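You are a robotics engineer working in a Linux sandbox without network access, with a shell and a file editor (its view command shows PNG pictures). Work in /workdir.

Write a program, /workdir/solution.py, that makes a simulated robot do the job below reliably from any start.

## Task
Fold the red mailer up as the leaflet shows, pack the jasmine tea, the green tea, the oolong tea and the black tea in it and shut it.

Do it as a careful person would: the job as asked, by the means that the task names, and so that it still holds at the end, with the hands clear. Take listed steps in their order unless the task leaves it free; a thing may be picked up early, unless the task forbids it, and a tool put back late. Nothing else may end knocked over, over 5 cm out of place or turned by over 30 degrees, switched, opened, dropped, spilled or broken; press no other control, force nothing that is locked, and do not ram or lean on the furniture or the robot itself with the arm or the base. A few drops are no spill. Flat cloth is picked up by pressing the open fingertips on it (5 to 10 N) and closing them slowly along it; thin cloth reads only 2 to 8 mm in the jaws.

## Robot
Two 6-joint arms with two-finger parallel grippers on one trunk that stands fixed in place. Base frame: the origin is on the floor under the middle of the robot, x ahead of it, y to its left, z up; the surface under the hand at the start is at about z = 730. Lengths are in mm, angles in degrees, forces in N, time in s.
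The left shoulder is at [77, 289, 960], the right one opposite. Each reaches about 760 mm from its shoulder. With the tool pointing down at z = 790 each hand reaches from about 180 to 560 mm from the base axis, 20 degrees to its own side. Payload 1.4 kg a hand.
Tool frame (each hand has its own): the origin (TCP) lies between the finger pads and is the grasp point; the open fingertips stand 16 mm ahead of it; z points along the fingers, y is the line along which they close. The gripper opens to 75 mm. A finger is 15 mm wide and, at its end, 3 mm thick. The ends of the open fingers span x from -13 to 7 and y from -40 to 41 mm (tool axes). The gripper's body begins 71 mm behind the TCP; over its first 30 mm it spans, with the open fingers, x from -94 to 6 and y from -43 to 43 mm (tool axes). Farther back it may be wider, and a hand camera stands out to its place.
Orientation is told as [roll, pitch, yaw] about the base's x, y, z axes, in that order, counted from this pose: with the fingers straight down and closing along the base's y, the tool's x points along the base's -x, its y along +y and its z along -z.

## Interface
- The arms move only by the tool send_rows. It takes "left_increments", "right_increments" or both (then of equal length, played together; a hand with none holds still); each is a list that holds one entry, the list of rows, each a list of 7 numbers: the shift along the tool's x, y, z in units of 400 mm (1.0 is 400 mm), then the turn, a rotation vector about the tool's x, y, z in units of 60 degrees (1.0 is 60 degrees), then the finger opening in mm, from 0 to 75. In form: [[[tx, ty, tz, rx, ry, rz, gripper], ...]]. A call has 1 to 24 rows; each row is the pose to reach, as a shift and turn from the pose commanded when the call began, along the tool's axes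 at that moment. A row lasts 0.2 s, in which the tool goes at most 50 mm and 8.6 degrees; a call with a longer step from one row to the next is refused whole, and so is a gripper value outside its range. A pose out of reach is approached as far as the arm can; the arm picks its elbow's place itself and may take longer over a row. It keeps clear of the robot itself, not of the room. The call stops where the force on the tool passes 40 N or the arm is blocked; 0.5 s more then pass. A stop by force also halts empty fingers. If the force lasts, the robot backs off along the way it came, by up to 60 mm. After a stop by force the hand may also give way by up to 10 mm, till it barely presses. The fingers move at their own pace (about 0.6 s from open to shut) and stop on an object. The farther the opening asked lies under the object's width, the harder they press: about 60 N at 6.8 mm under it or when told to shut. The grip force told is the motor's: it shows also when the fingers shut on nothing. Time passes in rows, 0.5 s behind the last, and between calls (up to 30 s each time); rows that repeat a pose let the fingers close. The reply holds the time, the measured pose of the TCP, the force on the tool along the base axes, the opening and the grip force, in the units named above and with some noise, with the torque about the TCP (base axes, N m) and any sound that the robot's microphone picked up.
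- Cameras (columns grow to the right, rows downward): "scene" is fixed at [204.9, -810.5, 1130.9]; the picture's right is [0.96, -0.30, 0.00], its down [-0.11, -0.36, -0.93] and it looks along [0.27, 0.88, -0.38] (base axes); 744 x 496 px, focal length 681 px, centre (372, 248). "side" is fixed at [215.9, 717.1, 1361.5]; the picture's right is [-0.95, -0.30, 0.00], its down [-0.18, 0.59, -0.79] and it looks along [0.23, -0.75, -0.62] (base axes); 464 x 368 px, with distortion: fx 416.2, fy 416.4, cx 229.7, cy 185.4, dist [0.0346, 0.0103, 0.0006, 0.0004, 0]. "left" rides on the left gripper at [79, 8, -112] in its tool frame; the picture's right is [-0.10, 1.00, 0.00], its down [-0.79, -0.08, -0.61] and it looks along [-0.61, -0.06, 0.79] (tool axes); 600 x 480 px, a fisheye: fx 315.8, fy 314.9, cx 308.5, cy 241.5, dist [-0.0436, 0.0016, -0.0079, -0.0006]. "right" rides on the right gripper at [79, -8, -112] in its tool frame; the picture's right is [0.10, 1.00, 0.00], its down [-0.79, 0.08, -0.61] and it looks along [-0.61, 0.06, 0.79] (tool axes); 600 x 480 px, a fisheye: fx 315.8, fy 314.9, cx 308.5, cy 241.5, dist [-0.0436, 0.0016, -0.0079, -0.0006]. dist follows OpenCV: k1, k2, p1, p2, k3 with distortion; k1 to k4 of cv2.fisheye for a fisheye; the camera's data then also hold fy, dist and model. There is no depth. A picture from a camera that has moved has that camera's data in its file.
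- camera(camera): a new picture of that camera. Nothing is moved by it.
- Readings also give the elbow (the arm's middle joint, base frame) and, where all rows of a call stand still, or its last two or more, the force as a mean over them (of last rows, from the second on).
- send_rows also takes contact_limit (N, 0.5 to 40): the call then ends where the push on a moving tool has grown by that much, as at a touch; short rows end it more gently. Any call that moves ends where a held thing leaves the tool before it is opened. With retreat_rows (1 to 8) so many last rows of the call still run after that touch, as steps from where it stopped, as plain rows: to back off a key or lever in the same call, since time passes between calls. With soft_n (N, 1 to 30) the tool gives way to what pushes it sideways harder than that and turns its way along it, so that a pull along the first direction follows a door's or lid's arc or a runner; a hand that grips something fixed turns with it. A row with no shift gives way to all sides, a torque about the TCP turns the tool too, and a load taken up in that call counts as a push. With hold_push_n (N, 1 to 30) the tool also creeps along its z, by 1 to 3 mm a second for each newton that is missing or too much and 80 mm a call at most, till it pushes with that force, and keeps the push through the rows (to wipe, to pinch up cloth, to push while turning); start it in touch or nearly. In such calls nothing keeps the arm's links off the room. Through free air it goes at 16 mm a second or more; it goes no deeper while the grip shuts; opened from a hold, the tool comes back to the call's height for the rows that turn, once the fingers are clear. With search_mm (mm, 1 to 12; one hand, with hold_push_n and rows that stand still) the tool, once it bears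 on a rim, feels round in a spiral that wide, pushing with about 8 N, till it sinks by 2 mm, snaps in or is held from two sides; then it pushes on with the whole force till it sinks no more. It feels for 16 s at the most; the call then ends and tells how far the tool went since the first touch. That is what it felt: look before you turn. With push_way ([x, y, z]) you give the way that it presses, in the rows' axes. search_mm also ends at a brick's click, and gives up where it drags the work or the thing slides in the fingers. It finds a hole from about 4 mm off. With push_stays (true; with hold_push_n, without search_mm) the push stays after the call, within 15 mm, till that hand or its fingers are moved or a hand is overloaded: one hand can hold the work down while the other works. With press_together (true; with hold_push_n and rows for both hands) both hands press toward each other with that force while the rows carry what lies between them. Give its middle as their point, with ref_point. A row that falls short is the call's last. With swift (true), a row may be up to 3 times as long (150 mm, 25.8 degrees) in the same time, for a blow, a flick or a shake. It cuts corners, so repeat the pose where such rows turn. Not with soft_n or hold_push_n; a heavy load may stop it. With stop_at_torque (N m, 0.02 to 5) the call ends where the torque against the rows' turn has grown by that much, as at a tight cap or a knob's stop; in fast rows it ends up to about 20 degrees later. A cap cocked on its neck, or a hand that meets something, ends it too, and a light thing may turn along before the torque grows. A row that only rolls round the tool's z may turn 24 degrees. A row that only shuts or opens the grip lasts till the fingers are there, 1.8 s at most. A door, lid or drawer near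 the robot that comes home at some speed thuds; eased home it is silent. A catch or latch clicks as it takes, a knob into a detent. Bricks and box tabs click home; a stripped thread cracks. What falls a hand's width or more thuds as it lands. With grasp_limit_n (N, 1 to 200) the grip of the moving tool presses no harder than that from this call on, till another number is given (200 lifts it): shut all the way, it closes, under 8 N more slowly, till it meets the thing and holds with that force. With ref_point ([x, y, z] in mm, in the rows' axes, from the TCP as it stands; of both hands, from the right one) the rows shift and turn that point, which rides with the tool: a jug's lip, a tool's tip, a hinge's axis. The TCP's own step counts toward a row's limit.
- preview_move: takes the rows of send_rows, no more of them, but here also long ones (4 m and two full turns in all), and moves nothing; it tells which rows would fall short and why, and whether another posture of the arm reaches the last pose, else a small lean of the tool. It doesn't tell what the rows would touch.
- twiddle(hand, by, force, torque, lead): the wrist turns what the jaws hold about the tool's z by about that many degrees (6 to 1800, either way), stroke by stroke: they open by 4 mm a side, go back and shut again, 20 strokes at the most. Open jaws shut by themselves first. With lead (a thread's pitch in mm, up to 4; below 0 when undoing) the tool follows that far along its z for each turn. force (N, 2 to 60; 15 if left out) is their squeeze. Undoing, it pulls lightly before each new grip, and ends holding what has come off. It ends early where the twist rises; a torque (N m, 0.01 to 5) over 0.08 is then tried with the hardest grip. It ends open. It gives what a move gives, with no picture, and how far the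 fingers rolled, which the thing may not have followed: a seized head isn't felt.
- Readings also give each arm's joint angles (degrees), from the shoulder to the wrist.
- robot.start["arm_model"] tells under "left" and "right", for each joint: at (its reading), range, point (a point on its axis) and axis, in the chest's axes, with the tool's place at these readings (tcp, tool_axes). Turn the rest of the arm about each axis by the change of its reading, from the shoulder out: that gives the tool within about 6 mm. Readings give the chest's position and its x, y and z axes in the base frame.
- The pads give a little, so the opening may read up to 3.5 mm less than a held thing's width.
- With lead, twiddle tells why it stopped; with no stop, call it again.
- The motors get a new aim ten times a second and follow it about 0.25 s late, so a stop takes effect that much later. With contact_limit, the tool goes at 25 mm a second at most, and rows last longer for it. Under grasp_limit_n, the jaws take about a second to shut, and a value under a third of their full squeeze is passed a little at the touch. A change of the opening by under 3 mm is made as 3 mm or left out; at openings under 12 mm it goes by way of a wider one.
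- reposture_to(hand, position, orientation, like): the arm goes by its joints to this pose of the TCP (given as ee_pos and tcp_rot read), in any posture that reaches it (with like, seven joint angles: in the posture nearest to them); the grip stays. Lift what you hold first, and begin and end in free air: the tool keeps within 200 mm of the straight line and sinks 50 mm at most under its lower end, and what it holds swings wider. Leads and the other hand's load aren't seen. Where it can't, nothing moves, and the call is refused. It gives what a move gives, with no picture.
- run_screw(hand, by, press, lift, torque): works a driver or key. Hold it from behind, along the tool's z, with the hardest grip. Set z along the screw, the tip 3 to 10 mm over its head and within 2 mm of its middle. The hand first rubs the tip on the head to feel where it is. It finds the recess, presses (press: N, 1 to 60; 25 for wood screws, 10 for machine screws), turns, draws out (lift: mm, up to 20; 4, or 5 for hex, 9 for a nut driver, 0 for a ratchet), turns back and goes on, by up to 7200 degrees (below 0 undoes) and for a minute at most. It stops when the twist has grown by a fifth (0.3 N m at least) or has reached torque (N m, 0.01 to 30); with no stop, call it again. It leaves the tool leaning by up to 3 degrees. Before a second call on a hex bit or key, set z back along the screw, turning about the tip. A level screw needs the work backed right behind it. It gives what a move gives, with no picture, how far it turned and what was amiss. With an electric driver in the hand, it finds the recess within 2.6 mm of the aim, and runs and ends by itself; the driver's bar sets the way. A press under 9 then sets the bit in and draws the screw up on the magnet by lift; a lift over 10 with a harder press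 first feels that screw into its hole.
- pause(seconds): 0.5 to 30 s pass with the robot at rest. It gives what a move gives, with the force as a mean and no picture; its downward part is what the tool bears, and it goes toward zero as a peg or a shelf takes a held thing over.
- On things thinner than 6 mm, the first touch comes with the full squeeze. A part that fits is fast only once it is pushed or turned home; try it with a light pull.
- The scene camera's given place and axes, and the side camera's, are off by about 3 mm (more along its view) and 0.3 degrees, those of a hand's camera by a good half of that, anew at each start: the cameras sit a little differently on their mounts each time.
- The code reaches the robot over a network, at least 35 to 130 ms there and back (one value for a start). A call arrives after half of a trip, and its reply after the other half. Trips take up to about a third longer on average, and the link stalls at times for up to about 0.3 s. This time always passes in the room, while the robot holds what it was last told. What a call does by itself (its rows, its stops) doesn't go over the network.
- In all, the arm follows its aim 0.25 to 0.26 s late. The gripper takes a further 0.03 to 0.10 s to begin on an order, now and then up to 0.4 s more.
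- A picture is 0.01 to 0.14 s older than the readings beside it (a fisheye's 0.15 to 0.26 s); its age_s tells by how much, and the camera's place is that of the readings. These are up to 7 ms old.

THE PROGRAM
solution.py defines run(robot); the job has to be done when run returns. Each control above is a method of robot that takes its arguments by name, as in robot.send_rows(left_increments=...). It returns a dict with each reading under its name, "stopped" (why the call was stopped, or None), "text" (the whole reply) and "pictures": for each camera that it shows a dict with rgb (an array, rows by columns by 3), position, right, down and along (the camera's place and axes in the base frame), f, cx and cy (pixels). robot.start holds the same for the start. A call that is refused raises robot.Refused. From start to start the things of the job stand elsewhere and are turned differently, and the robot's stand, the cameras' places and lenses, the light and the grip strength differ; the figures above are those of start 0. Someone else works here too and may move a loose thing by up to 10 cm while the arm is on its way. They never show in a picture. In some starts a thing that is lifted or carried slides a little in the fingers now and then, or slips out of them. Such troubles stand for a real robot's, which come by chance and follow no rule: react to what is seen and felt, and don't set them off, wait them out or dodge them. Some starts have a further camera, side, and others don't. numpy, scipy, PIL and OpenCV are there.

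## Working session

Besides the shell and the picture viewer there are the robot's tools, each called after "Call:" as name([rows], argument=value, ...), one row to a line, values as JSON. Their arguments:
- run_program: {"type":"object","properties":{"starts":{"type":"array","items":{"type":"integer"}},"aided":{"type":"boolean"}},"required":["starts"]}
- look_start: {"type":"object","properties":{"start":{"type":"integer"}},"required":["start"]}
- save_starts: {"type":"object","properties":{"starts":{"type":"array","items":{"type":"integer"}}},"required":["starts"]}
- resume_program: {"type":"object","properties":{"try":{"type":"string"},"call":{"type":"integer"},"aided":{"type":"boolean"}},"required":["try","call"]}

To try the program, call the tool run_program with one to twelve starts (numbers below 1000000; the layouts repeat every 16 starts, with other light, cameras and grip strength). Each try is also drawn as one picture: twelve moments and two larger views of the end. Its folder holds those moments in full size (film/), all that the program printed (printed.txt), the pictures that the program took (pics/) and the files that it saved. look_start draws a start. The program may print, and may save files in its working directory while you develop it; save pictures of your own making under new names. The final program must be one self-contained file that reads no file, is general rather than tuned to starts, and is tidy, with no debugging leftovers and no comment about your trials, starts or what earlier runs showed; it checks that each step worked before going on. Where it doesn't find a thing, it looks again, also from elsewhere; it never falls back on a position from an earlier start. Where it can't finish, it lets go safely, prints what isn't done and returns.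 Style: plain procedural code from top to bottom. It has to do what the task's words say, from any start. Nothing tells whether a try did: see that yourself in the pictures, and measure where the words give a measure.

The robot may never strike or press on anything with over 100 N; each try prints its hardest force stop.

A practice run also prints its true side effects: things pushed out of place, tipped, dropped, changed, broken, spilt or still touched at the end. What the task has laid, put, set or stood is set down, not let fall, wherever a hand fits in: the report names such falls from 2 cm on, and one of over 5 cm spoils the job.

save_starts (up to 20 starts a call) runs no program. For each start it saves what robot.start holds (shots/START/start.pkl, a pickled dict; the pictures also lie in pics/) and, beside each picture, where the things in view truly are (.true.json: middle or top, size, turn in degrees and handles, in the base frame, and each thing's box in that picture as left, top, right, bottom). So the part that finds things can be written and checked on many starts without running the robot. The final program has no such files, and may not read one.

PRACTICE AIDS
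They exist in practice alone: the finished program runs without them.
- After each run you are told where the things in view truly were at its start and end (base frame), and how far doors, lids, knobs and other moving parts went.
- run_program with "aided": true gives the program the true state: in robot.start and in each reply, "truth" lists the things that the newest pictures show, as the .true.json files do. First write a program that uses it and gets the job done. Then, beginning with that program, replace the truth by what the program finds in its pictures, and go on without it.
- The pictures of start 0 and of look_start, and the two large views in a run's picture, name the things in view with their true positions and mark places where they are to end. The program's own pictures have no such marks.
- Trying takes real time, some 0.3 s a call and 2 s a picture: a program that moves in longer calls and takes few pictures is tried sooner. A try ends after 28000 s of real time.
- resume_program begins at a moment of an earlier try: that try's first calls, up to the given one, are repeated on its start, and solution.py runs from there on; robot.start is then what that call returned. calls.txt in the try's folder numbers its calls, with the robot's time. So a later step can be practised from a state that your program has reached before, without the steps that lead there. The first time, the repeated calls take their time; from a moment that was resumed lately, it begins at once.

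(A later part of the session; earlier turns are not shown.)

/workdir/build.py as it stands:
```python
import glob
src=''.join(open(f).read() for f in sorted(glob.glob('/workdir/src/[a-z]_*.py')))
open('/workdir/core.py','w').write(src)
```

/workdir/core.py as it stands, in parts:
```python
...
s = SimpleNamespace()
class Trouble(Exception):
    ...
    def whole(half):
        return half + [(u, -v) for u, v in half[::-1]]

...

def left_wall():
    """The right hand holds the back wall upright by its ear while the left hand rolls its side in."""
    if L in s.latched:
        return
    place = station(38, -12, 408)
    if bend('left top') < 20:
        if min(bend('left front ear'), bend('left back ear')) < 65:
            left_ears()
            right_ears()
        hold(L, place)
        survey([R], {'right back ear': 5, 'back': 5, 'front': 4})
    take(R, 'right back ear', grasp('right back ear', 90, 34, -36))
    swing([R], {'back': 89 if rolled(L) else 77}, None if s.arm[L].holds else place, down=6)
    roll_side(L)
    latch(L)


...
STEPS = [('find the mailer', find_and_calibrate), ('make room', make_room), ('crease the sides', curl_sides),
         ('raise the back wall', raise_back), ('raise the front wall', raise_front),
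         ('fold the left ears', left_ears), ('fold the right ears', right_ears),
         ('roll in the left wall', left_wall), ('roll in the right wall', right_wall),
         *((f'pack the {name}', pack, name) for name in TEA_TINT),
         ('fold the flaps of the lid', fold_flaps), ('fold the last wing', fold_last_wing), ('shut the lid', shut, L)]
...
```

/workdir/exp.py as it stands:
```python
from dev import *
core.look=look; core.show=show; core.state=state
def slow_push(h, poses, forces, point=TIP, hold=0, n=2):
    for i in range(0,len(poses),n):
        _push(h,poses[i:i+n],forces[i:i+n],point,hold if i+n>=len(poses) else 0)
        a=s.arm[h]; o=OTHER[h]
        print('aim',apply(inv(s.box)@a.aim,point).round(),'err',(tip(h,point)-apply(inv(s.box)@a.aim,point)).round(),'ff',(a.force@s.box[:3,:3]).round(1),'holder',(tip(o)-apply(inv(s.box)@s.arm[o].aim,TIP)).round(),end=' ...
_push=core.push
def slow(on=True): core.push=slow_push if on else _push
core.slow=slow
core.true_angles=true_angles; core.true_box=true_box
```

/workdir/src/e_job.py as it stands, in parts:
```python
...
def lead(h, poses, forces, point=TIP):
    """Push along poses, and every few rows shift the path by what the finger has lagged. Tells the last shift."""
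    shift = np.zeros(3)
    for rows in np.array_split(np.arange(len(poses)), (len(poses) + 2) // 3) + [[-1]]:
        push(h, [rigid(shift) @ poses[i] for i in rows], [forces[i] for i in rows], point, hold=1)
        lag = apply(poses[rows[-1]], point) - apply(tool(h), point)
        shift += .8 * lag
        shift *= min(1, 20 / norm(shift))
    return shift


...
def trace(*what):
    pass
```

View /workdir/tmp/m.png

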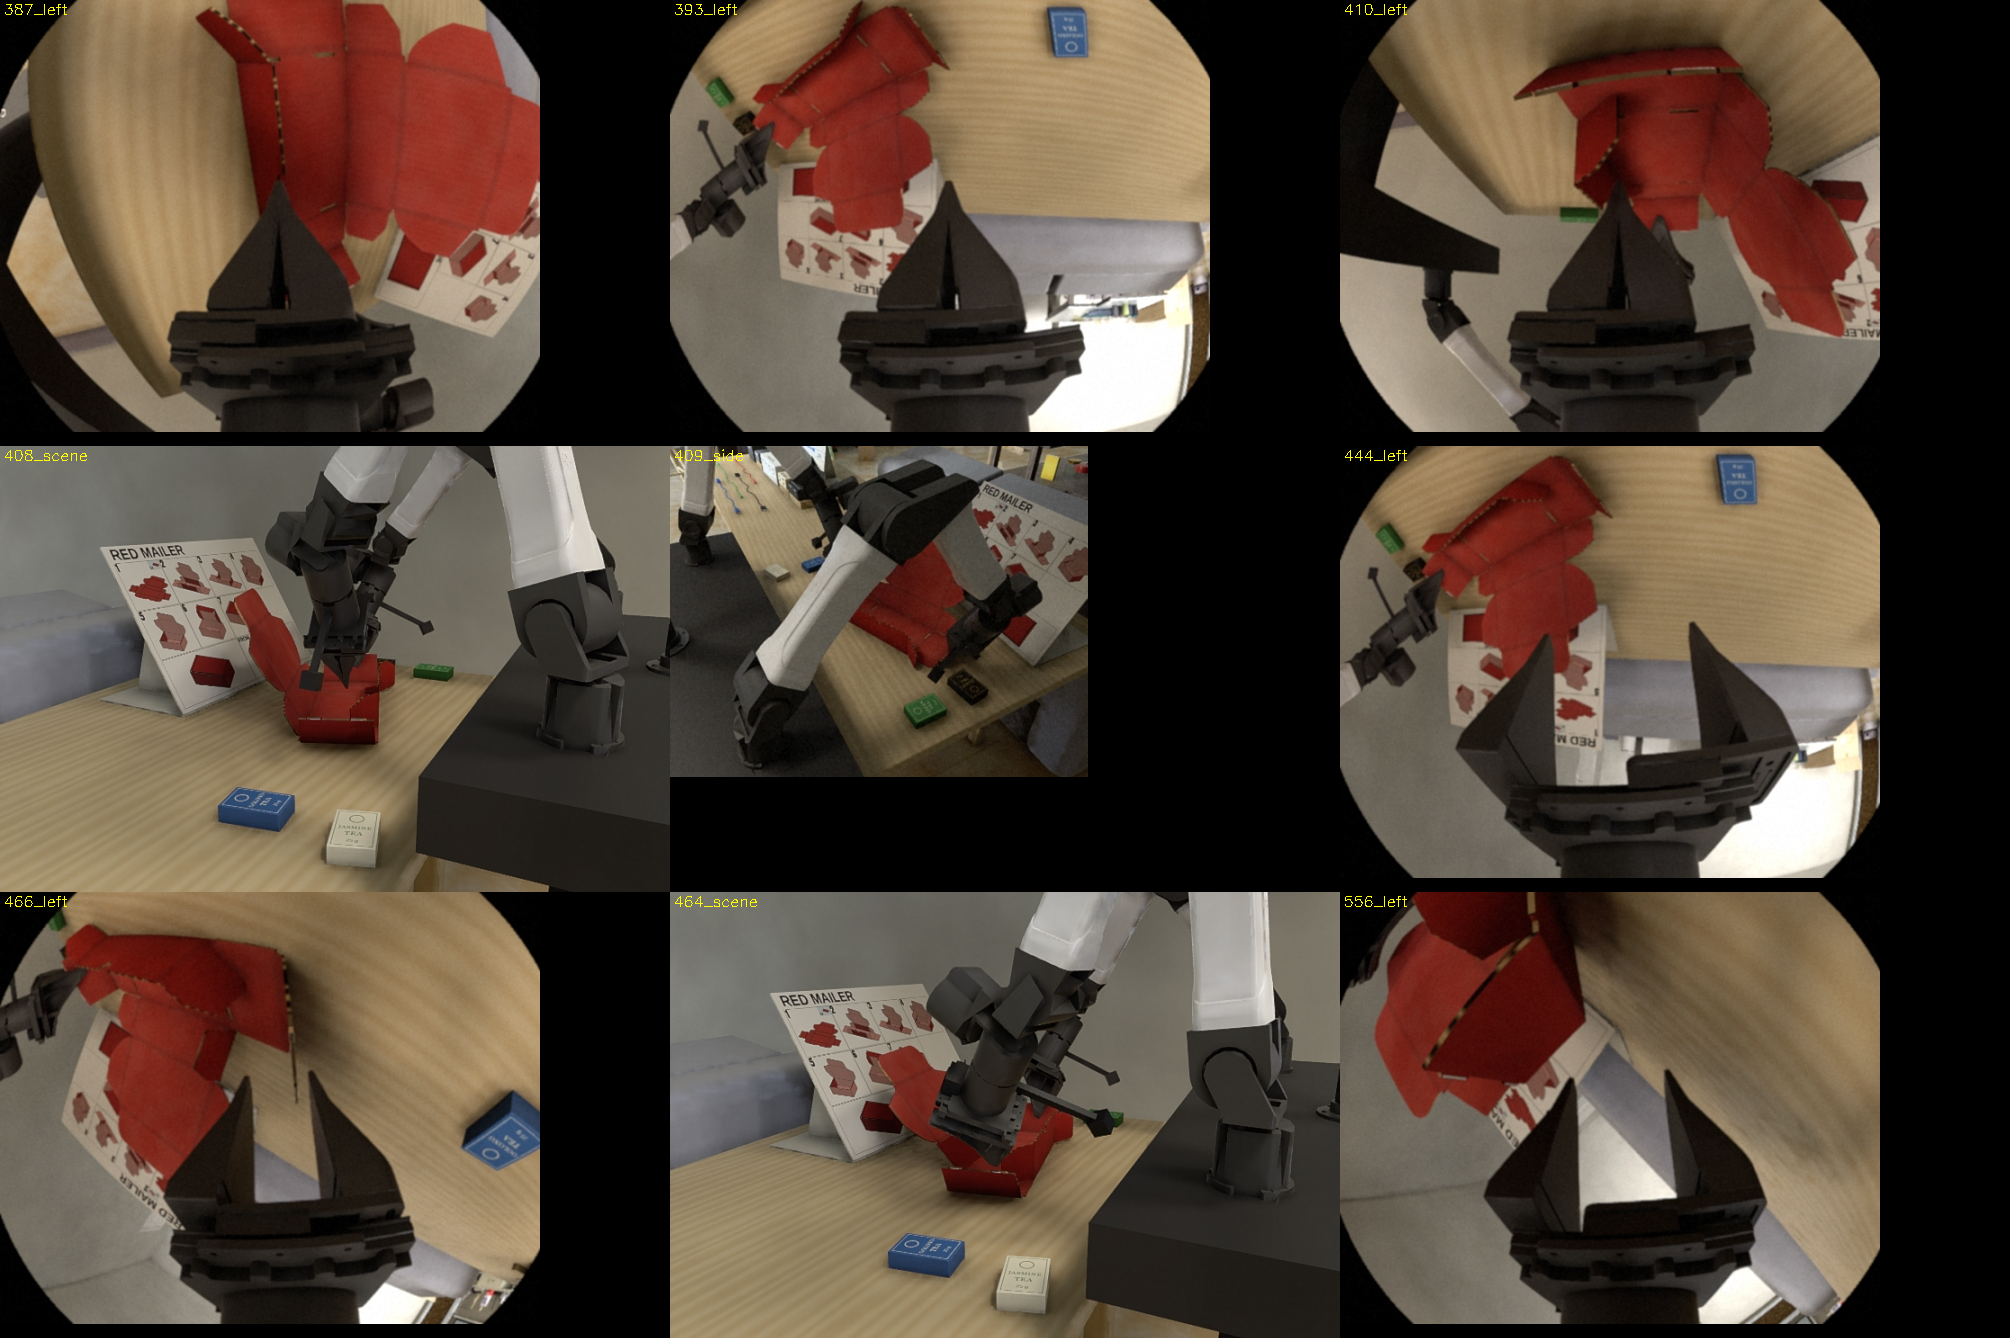

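```bash
cd /workdir; sed -n 600,720p runs/133_start65/calls.txt | awk '{printf "%s:%s:%s  ", $1,$2,substr($4,1,4)}'; echo; cat tmp/ed.py; python - <<'E'
import re
p='src/e_job.py'; t=open(p).read()
t=t.replace("""        shift += .8 * lag
""","""        trace(f'lag {lag @ s.box[:3, :3]}', h, point)
        shift += .8 * lag
""")
open(p,'w').write(t)
E
python build.py; cat > solution.py <<'E'
import sys; sys.path.insert(0,'/workdir')
from exp import *
def run(robot):
    s.keep=1
    names=[x[1].__name__ for x in core.STEPS]
    core.STEPS[:]=core.STEPS[:names.index('left_wall')+1]
    whole(robot)
E
```

```text
600:868.6:came  601:871.4:send  602:871.5:came  603:873.7:send  604:873.7:came  605:873.8:came  606:880.1:send  607:880.2:came  608:880.3:came  609:880.4:came  610:883.2:send  611:884.4:send  612:885.5:paus  613:886.5:send  614:887.7:send  615:890.3:send  616:890.3:came  617:890.4:came  618:890.5:came  619:893.4:send  620:894.6:send  621:895.7:paus  622:896.6:send  623:898.3:send  624:900.3:send  625:901.1:repo  626:901.9:repo  627:903.2:send  628:904.2:send  629:906.0:send  630:907.3:send  631:909.0:send  632:912.1:send  633:915.3:send  634:917.7:send  635:917.8:came  636:920.6:send  637:920.6:came  638:922.8:send  639:925.2:send  640:925.3:came  641:928.1:send  642:928.2:came  643:930.4:send  644:930.5:came  645:930.5:came  646:937.0:send  647:937.1:came  648:937.1:came  649:937.2:came  650:940.2:send  651:941.4:send  652:942.5:paus  653:943.5:send  654:944.8:send  655:947.4:send  656:947.5:came  657:947.6:came  658:947.7:came  659:950.0:send  660:950.1:came  661:950.2:came  662:950.3:came  663:953.2:send  664:954.4:send  665:955.4:paus  666:956.4:send  667:957.8:send  668:959.8:send  669:960.6:repo  670:961.4:repo  671:962.2:send  672:964.0:send  673:965.3:send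  674:967.0:send  675:970.3:send  676:973.7:send  677:976.1:send  678:976.1:came  679:979.0:send  680:979.0:came  681:981.3:send  682:983.6:send  683:983.7:came  684:986.5:send  685:986.6:came  686:988.8:send  687:988.9:came  688:989.0:came  689:994.9:send  690:994.9:came  691:995.0:came  692:995.1:came  693:998.1:send  694:999.3:send  695:1000.3:paus  696:1001.3:send  697:1003.2:send  698:1005.8:send  699:1005.9:came  700:1006.0:came  701:1006.0:came  702:1008.4:send  703:1008.5:came  704:1008.6:came  705:1008.7:came  706:1011.6:send  707:1012.8:send  708:1013.8:paus  709:1014.8:send  710:1016.5:send  711:1018.5:send  712:1019.3:repo  713:1020.1:repo  714:1021.4:send  715:1023.2:send  716:1024.5:send  717:1026.3:send  718:1029.5:send  719:1032.9:send  
FILES={k:'/workdir/src/'+v for k,v in dict(a='a_math.py',b='b_model.py',c='c_arm.py',d='d_see.py',e='e_job.py',f='f_steps.py',g='g_run.py').items()}
FILES['dev']='/workdir/dev.py'
def sub(a,b):
    hits=[(f,open(f).read()) for f in FILES.values()]; n=sum(t.count(a) for f,t in hits)
    assert n==1,(a,n)
    for f,t in hits:
        if a in t: open(f,'w').write(t.replace(a,b))
def body(name,new):
    hits=[f for k,f in FILES.items() if k!='dev' and '\ndef %s('%name in open(f).read()]; assert len(hits)==1,name
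    t=open(hits[0]).read(); i=t.index('\ndef %s('%name)+1; j=t.find('\n\n\n',i)
    new=new.strip('\n')
    if j<0: t=t[:i]+new+'\n' if new else t[:i].rstrip('\n')+'\n'
    else: t=t[:i]+new+t[j:] if new else t[:i]+t[j+3:]
    open(hits[0],'w').write(t)
```

Call:
run_program(starts=[65,66], aided=true)

```text
start 65: the program ran to its end; ended at 604 s after 413 calls; force stops 1, the hardest at 40 N; side effects: present right back ear is still touched; picture: runs/134_start65/film.png
truly, at the start (base frame, mm): red mailer middle [333.0, -17.0, 731.0], turned -107.0 degrees; jasmine tea middle [250.0, 349.0, 740.0], turned -163.0 degrees; red mailer inside top [337.0, -19.0, 732.0], turned -107.0 degrees; green tea middle [354.0, -274.0, 740.0], turned 140.0 degrees; oolong tea middle [361.0, 295.0, 740.0], turned -147.0 degrees; black tea middle [464.0, -277.0, 740.0], turned -173.0 degrees; red mailer right outer wall middle [298.0, -134.0, 731.0], turned to -0.0 degrees (shut 90.0, open 0.0); red mailer left front ear middle [286.0, 116.0, 731.0], turned to -0.0 degrees (shut 90.0, open 0.0); red mailer left outer wall middle [369.0, 99.0, 731.0], turned to -0.0 degrees (shut 90.0, open 0.0); red mailer right wall top middle [289.0, -164.0, 731.0], turned to 0.0 degrees (shut 90.0, open 0.0); red mailer left wall top middle [378.0, 130.0, 731.0], turned to 0.0 degrees (shut 90.0, open 0.0); red mailer right back ear middle [381.0, -151.0, 731.0], turned to 0.0 degrees (shut 90.0, open 0.0); red mailer left inner wall middle [387.0, 160.0, 731.0], turned to 0.0 degrees (shut 90.0, open 0.0); red mailer right inner wall middle [280.0, -195.0, 731.0], turned to 0.0 degrees (shut 90.0, open 0.0); red mailer right front ear middle [220.0, -102.0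, 731.0], turned to -0.0 degrees (shut 90.0, open 0.0); red mailer front wall middle [252.0, 7.0, 731.0], turned to 0.0 degrees (shut 90.0, open 0.0)
truly, at the end (base frame, mm): red mailer middle [416.0, 29.0, 731.0], turned -101.0 degrees; jasmine tea middle [250.0, 349.0, 740.0], turned -163.0 degrees; green tea middle [354.0, -286.0, 740.0], turned 90.0 degrees; oolong tea middle [370.0, 343.0, 740.0], turned -81.0 degrees; black tea middle [464.0, -277.0, 740.0], turned -173.0 degrees; red mailer right back ear middle [430.0, -77.0, 759.0], turned to 61.5 degrees (shut 90.0, open 0.0); red mailer left wall top middle [434.0, 116.0, 790.0], turned to 89.3 degrees (shut 90.0, open 0.0); red mailer right outer wall middle [392.0, -90.0, 732.0], turned to 0.8 degrees (shut 90.0, open 0.0); red mailer left lid wing middle [491.0, 120.0, 846.0], turned to 0.3 degrees (shut 90.0, open 0.0); red mailer right front ear middle [368.0, -53.0, 759.0], turned to 89.5 degrees (shut 90.0, open 0.0); red mailer left inner wall middle [434.0, 113.0, 761.0], turned to 90.0 degrees (shut 90.0, open 0.0); red mailer left outer wall middle [435.0, 119.0, 761.0], turned to 89.5 degrees (shut 90.0, open 0.0); red mailer right wall top middle [386.0, -122.0, 732.0], turned to -0.5 degrees (shut 90.0, open 0.0); red mailer right inner wall middle [382.0, -139.0, 757.0], turned to 58.2 degrees (shut 90.0, open 0.0); red mailer left front ear middle [404.0, 122.0, 759.0], turned to 89.5 degrees (shut 90.0, open 0.0); red mailer right lid wing middle [449.0, -84.0, 846.0], turned to 0.7 degrees (shut 90.0, open 0.0)
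truly, parts that move: red mailer right outer wall turns from 90 (shut) to 0 (open) degrees: -0 at the start, -2.9 to 2.5 on the way, 0.8 at the end; red mailer left front ear turns from 90 (shut) to 0 (open) degrees: -0 at the start, -64.2 to 167.5 on the way, 89.5 at the end; red mailer left outer wall turns from 90 (shut) to 0 (open) degrees: -0 at the start, -2 to 90.5 on the way, 89.5 at the end; red mailer right wall top turns from 90 (shut) to 0 (open) degrees: 0 at the start, -0.9 to 9.4 on the way, -0.5 at the end; red mailer left wall top turns from 90 (shut) to 0 (open) degrees: 0 at the start, -1.5 to 90.5 on the way, 89.3 at the end; red mailer right back ear turns from 90 (shut) to 0 (open) degrees: 0 at the start, -1.3 to 116.9 on the way, 61.5 at the end; red mailer left inner wall turns from 90 (shut) to 0 (open) degrees: 0 at the start, 0 to 134.4 on the way, 90 at the end; red mailer right inner wall turns from 90 (shut) to 0 (open) degrees: 0 at the start, 0 to 122.4 on the way, 58.2 at the end
The mailer is folded, packed and shut.

start 66: the program ran to its end; ended at 620 s after 423 calls; force stops 0; side effects: present right back ear is still touched; picture: runs/134_start66/film.png
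truly, at the start (base frame, mm): red mailer middle [425.0, -145.0, 731.0], turned -68.0 degrees; jasmine tea middle [581.0, 240.0, 740.0], turned -18.0 degrees; red mailer inside top [429.0, -144.0, 732.0], turned -68.0 degrees; green tea middle [445.0, -438.0, 740.0], turned 117.0 degrees; oolong tea middle [480.0, 175.0, 740.0], turned -55.0 degrees; black tea middle [657.0, -346.0, 740.0], turned 92.0 degrees; red mailer right front ear middle [391.0, -283.0, 731.0], turned to -0.0 degrees (shut 90.0, open 0.0); red mailer right outer wall middle [471.0, -258.0, 731.0], turned to -0.0 degrees (shut 90.0, open 0.0); red mailer right wall top middle [484.0, -287.0, 731.0], turned to 0.0 degrees (shut 90.0, open 0.0); red mailer right inner wall middle [496.0, -317.0, 731.0], turned to 0.0 degrees (shut 90.0, open 0.0); red mailer front wall middle [346.0, -178.0, 731.0], turned to 0.0 degrees (shut 90.0, open 0.0); red mailer right back ear middle [546.0, -219.0, 731.0], turned to 0.0 degrees (shut 90.0, open 0.0); red mailer back wall middle [504.0, -113.0, 731.0], turned to -0.0 degrees (shut 90.0, open 0.0); red mailer left front ear middle [304.0, -72.0, 731.0], turned to -0.0 degrees (shut 90.0, open 0.0); red mailer left outer wall middle [379.0, -33.0, 731.0], turned to -0.0 degrees (shut 90.0, open 0.0); red mailer right lid wing middle [623.0, -177.0, 731.0], turned to 0.0 degrees (shut 90.0, open 0.0)
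truly, at the end (base frame, mm): red mailer middle [417.0, 30.0, 731.0], turned -100.0 degrees; jasmine tea middle [586.0, 320.0, 740.0], turned -86.0 degrees; green tea middle [445.0, -438.0, 740.0], turned 117.0 degrees; oolong tea middle [408.0, 350.0, 740.0], turned -82.0 degrees; black tea middle [657.0, -346.0, 740.0], turned 92.0 degrees; red mailer right back ear middle [434.0, -76.0, 759.0], turned to 61.8 degrees (shut 90.0, open 0.0); red mailer left wall top middle [432.0, 118.0, 790.0], turned to 88.9 degrees (shut 90.0, open 0.0); red mailer left lid wing middle [487.0, 123.0, 846.0], turned to 1.6 degrees (shut 90.0, open 0.0); red mailer right outer wall middle [397.0, -90.0, 732.0], turned to 0.9 degrees (shut 90.0, open 0.0); red mailer right front ear middle [372.0, -53.0, 759.0], turned to 90.0 degrees (shut 90.0, open 0.0); red mailer left inner wall middle [432.0, 114.0, 761.0], turned to 90.4 degrees (shut 90.0, open 0.0); red mailer left outer wall middle [433.0, 120.0, 761.0], turned to 89.5 degrees (shut 90.0, open 0.0); red mailer right wall top middle [392.0, -122.0, 732.0], turned to -0.5 degrees (shut 90.0, open 0.0); red mailer right inner wall middle [389.0, -139.0, 757.0], turned to 58.5 degrees (shut 90.0, open 0.0); red mailer right lid wing middle [453.0, -82.0, 846.0], turned to 0.3 degrees (shut 90.0, open 0.0); red mailer left front ear middle [401.0, 123.0, 759.0], turned to 89.5 degrees (shut 90.0, open 0.0)
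truly, parts that move: red mailer right front ear turns from 90 (shut) to 0 (open) degrees: -0 at the start, -54.7 to 167.6 on the way, 90 at the end; red mailer right outer wall turns from 90 (shut) to 0 (open) degrees: -0 at the start, -3.3 to 2.4 on the way, 0.9 at the end; red mailer right wall top turns from 90 (shut) to 0 (open) degrees: 0 at the start, -1 to 12.8 on the way, -0.5 at the end; red mailer right inner wall turns from 90 (shut) to 0 (open) degrees: 0 at the start, 0 to 122.9 on the way, 58.5 at the end; red mailer front wall turns from 90 (shut) to 0 (open) degrees: 0 at the start, 0 to 161.1 on the way, 90.7 at the end; red mailer right back ear turns from 90 (shut) to 0 (open) degrees: 0 at the start, -1.3 to 119.3 on the way, 61.8 at the end; red mailer back wall turns from 90 (shut) to 0 (open) degrees: -0 at the start, -0.4 to 77.8 on the way, 77.8 at the end; red mailer left front ear turns from 90 (shut) to 0 (open) degrees: -0 at the start, -54.7 to 163.4 on the way, 89.5 at the end
The mailer is folded, packed and shut.
```

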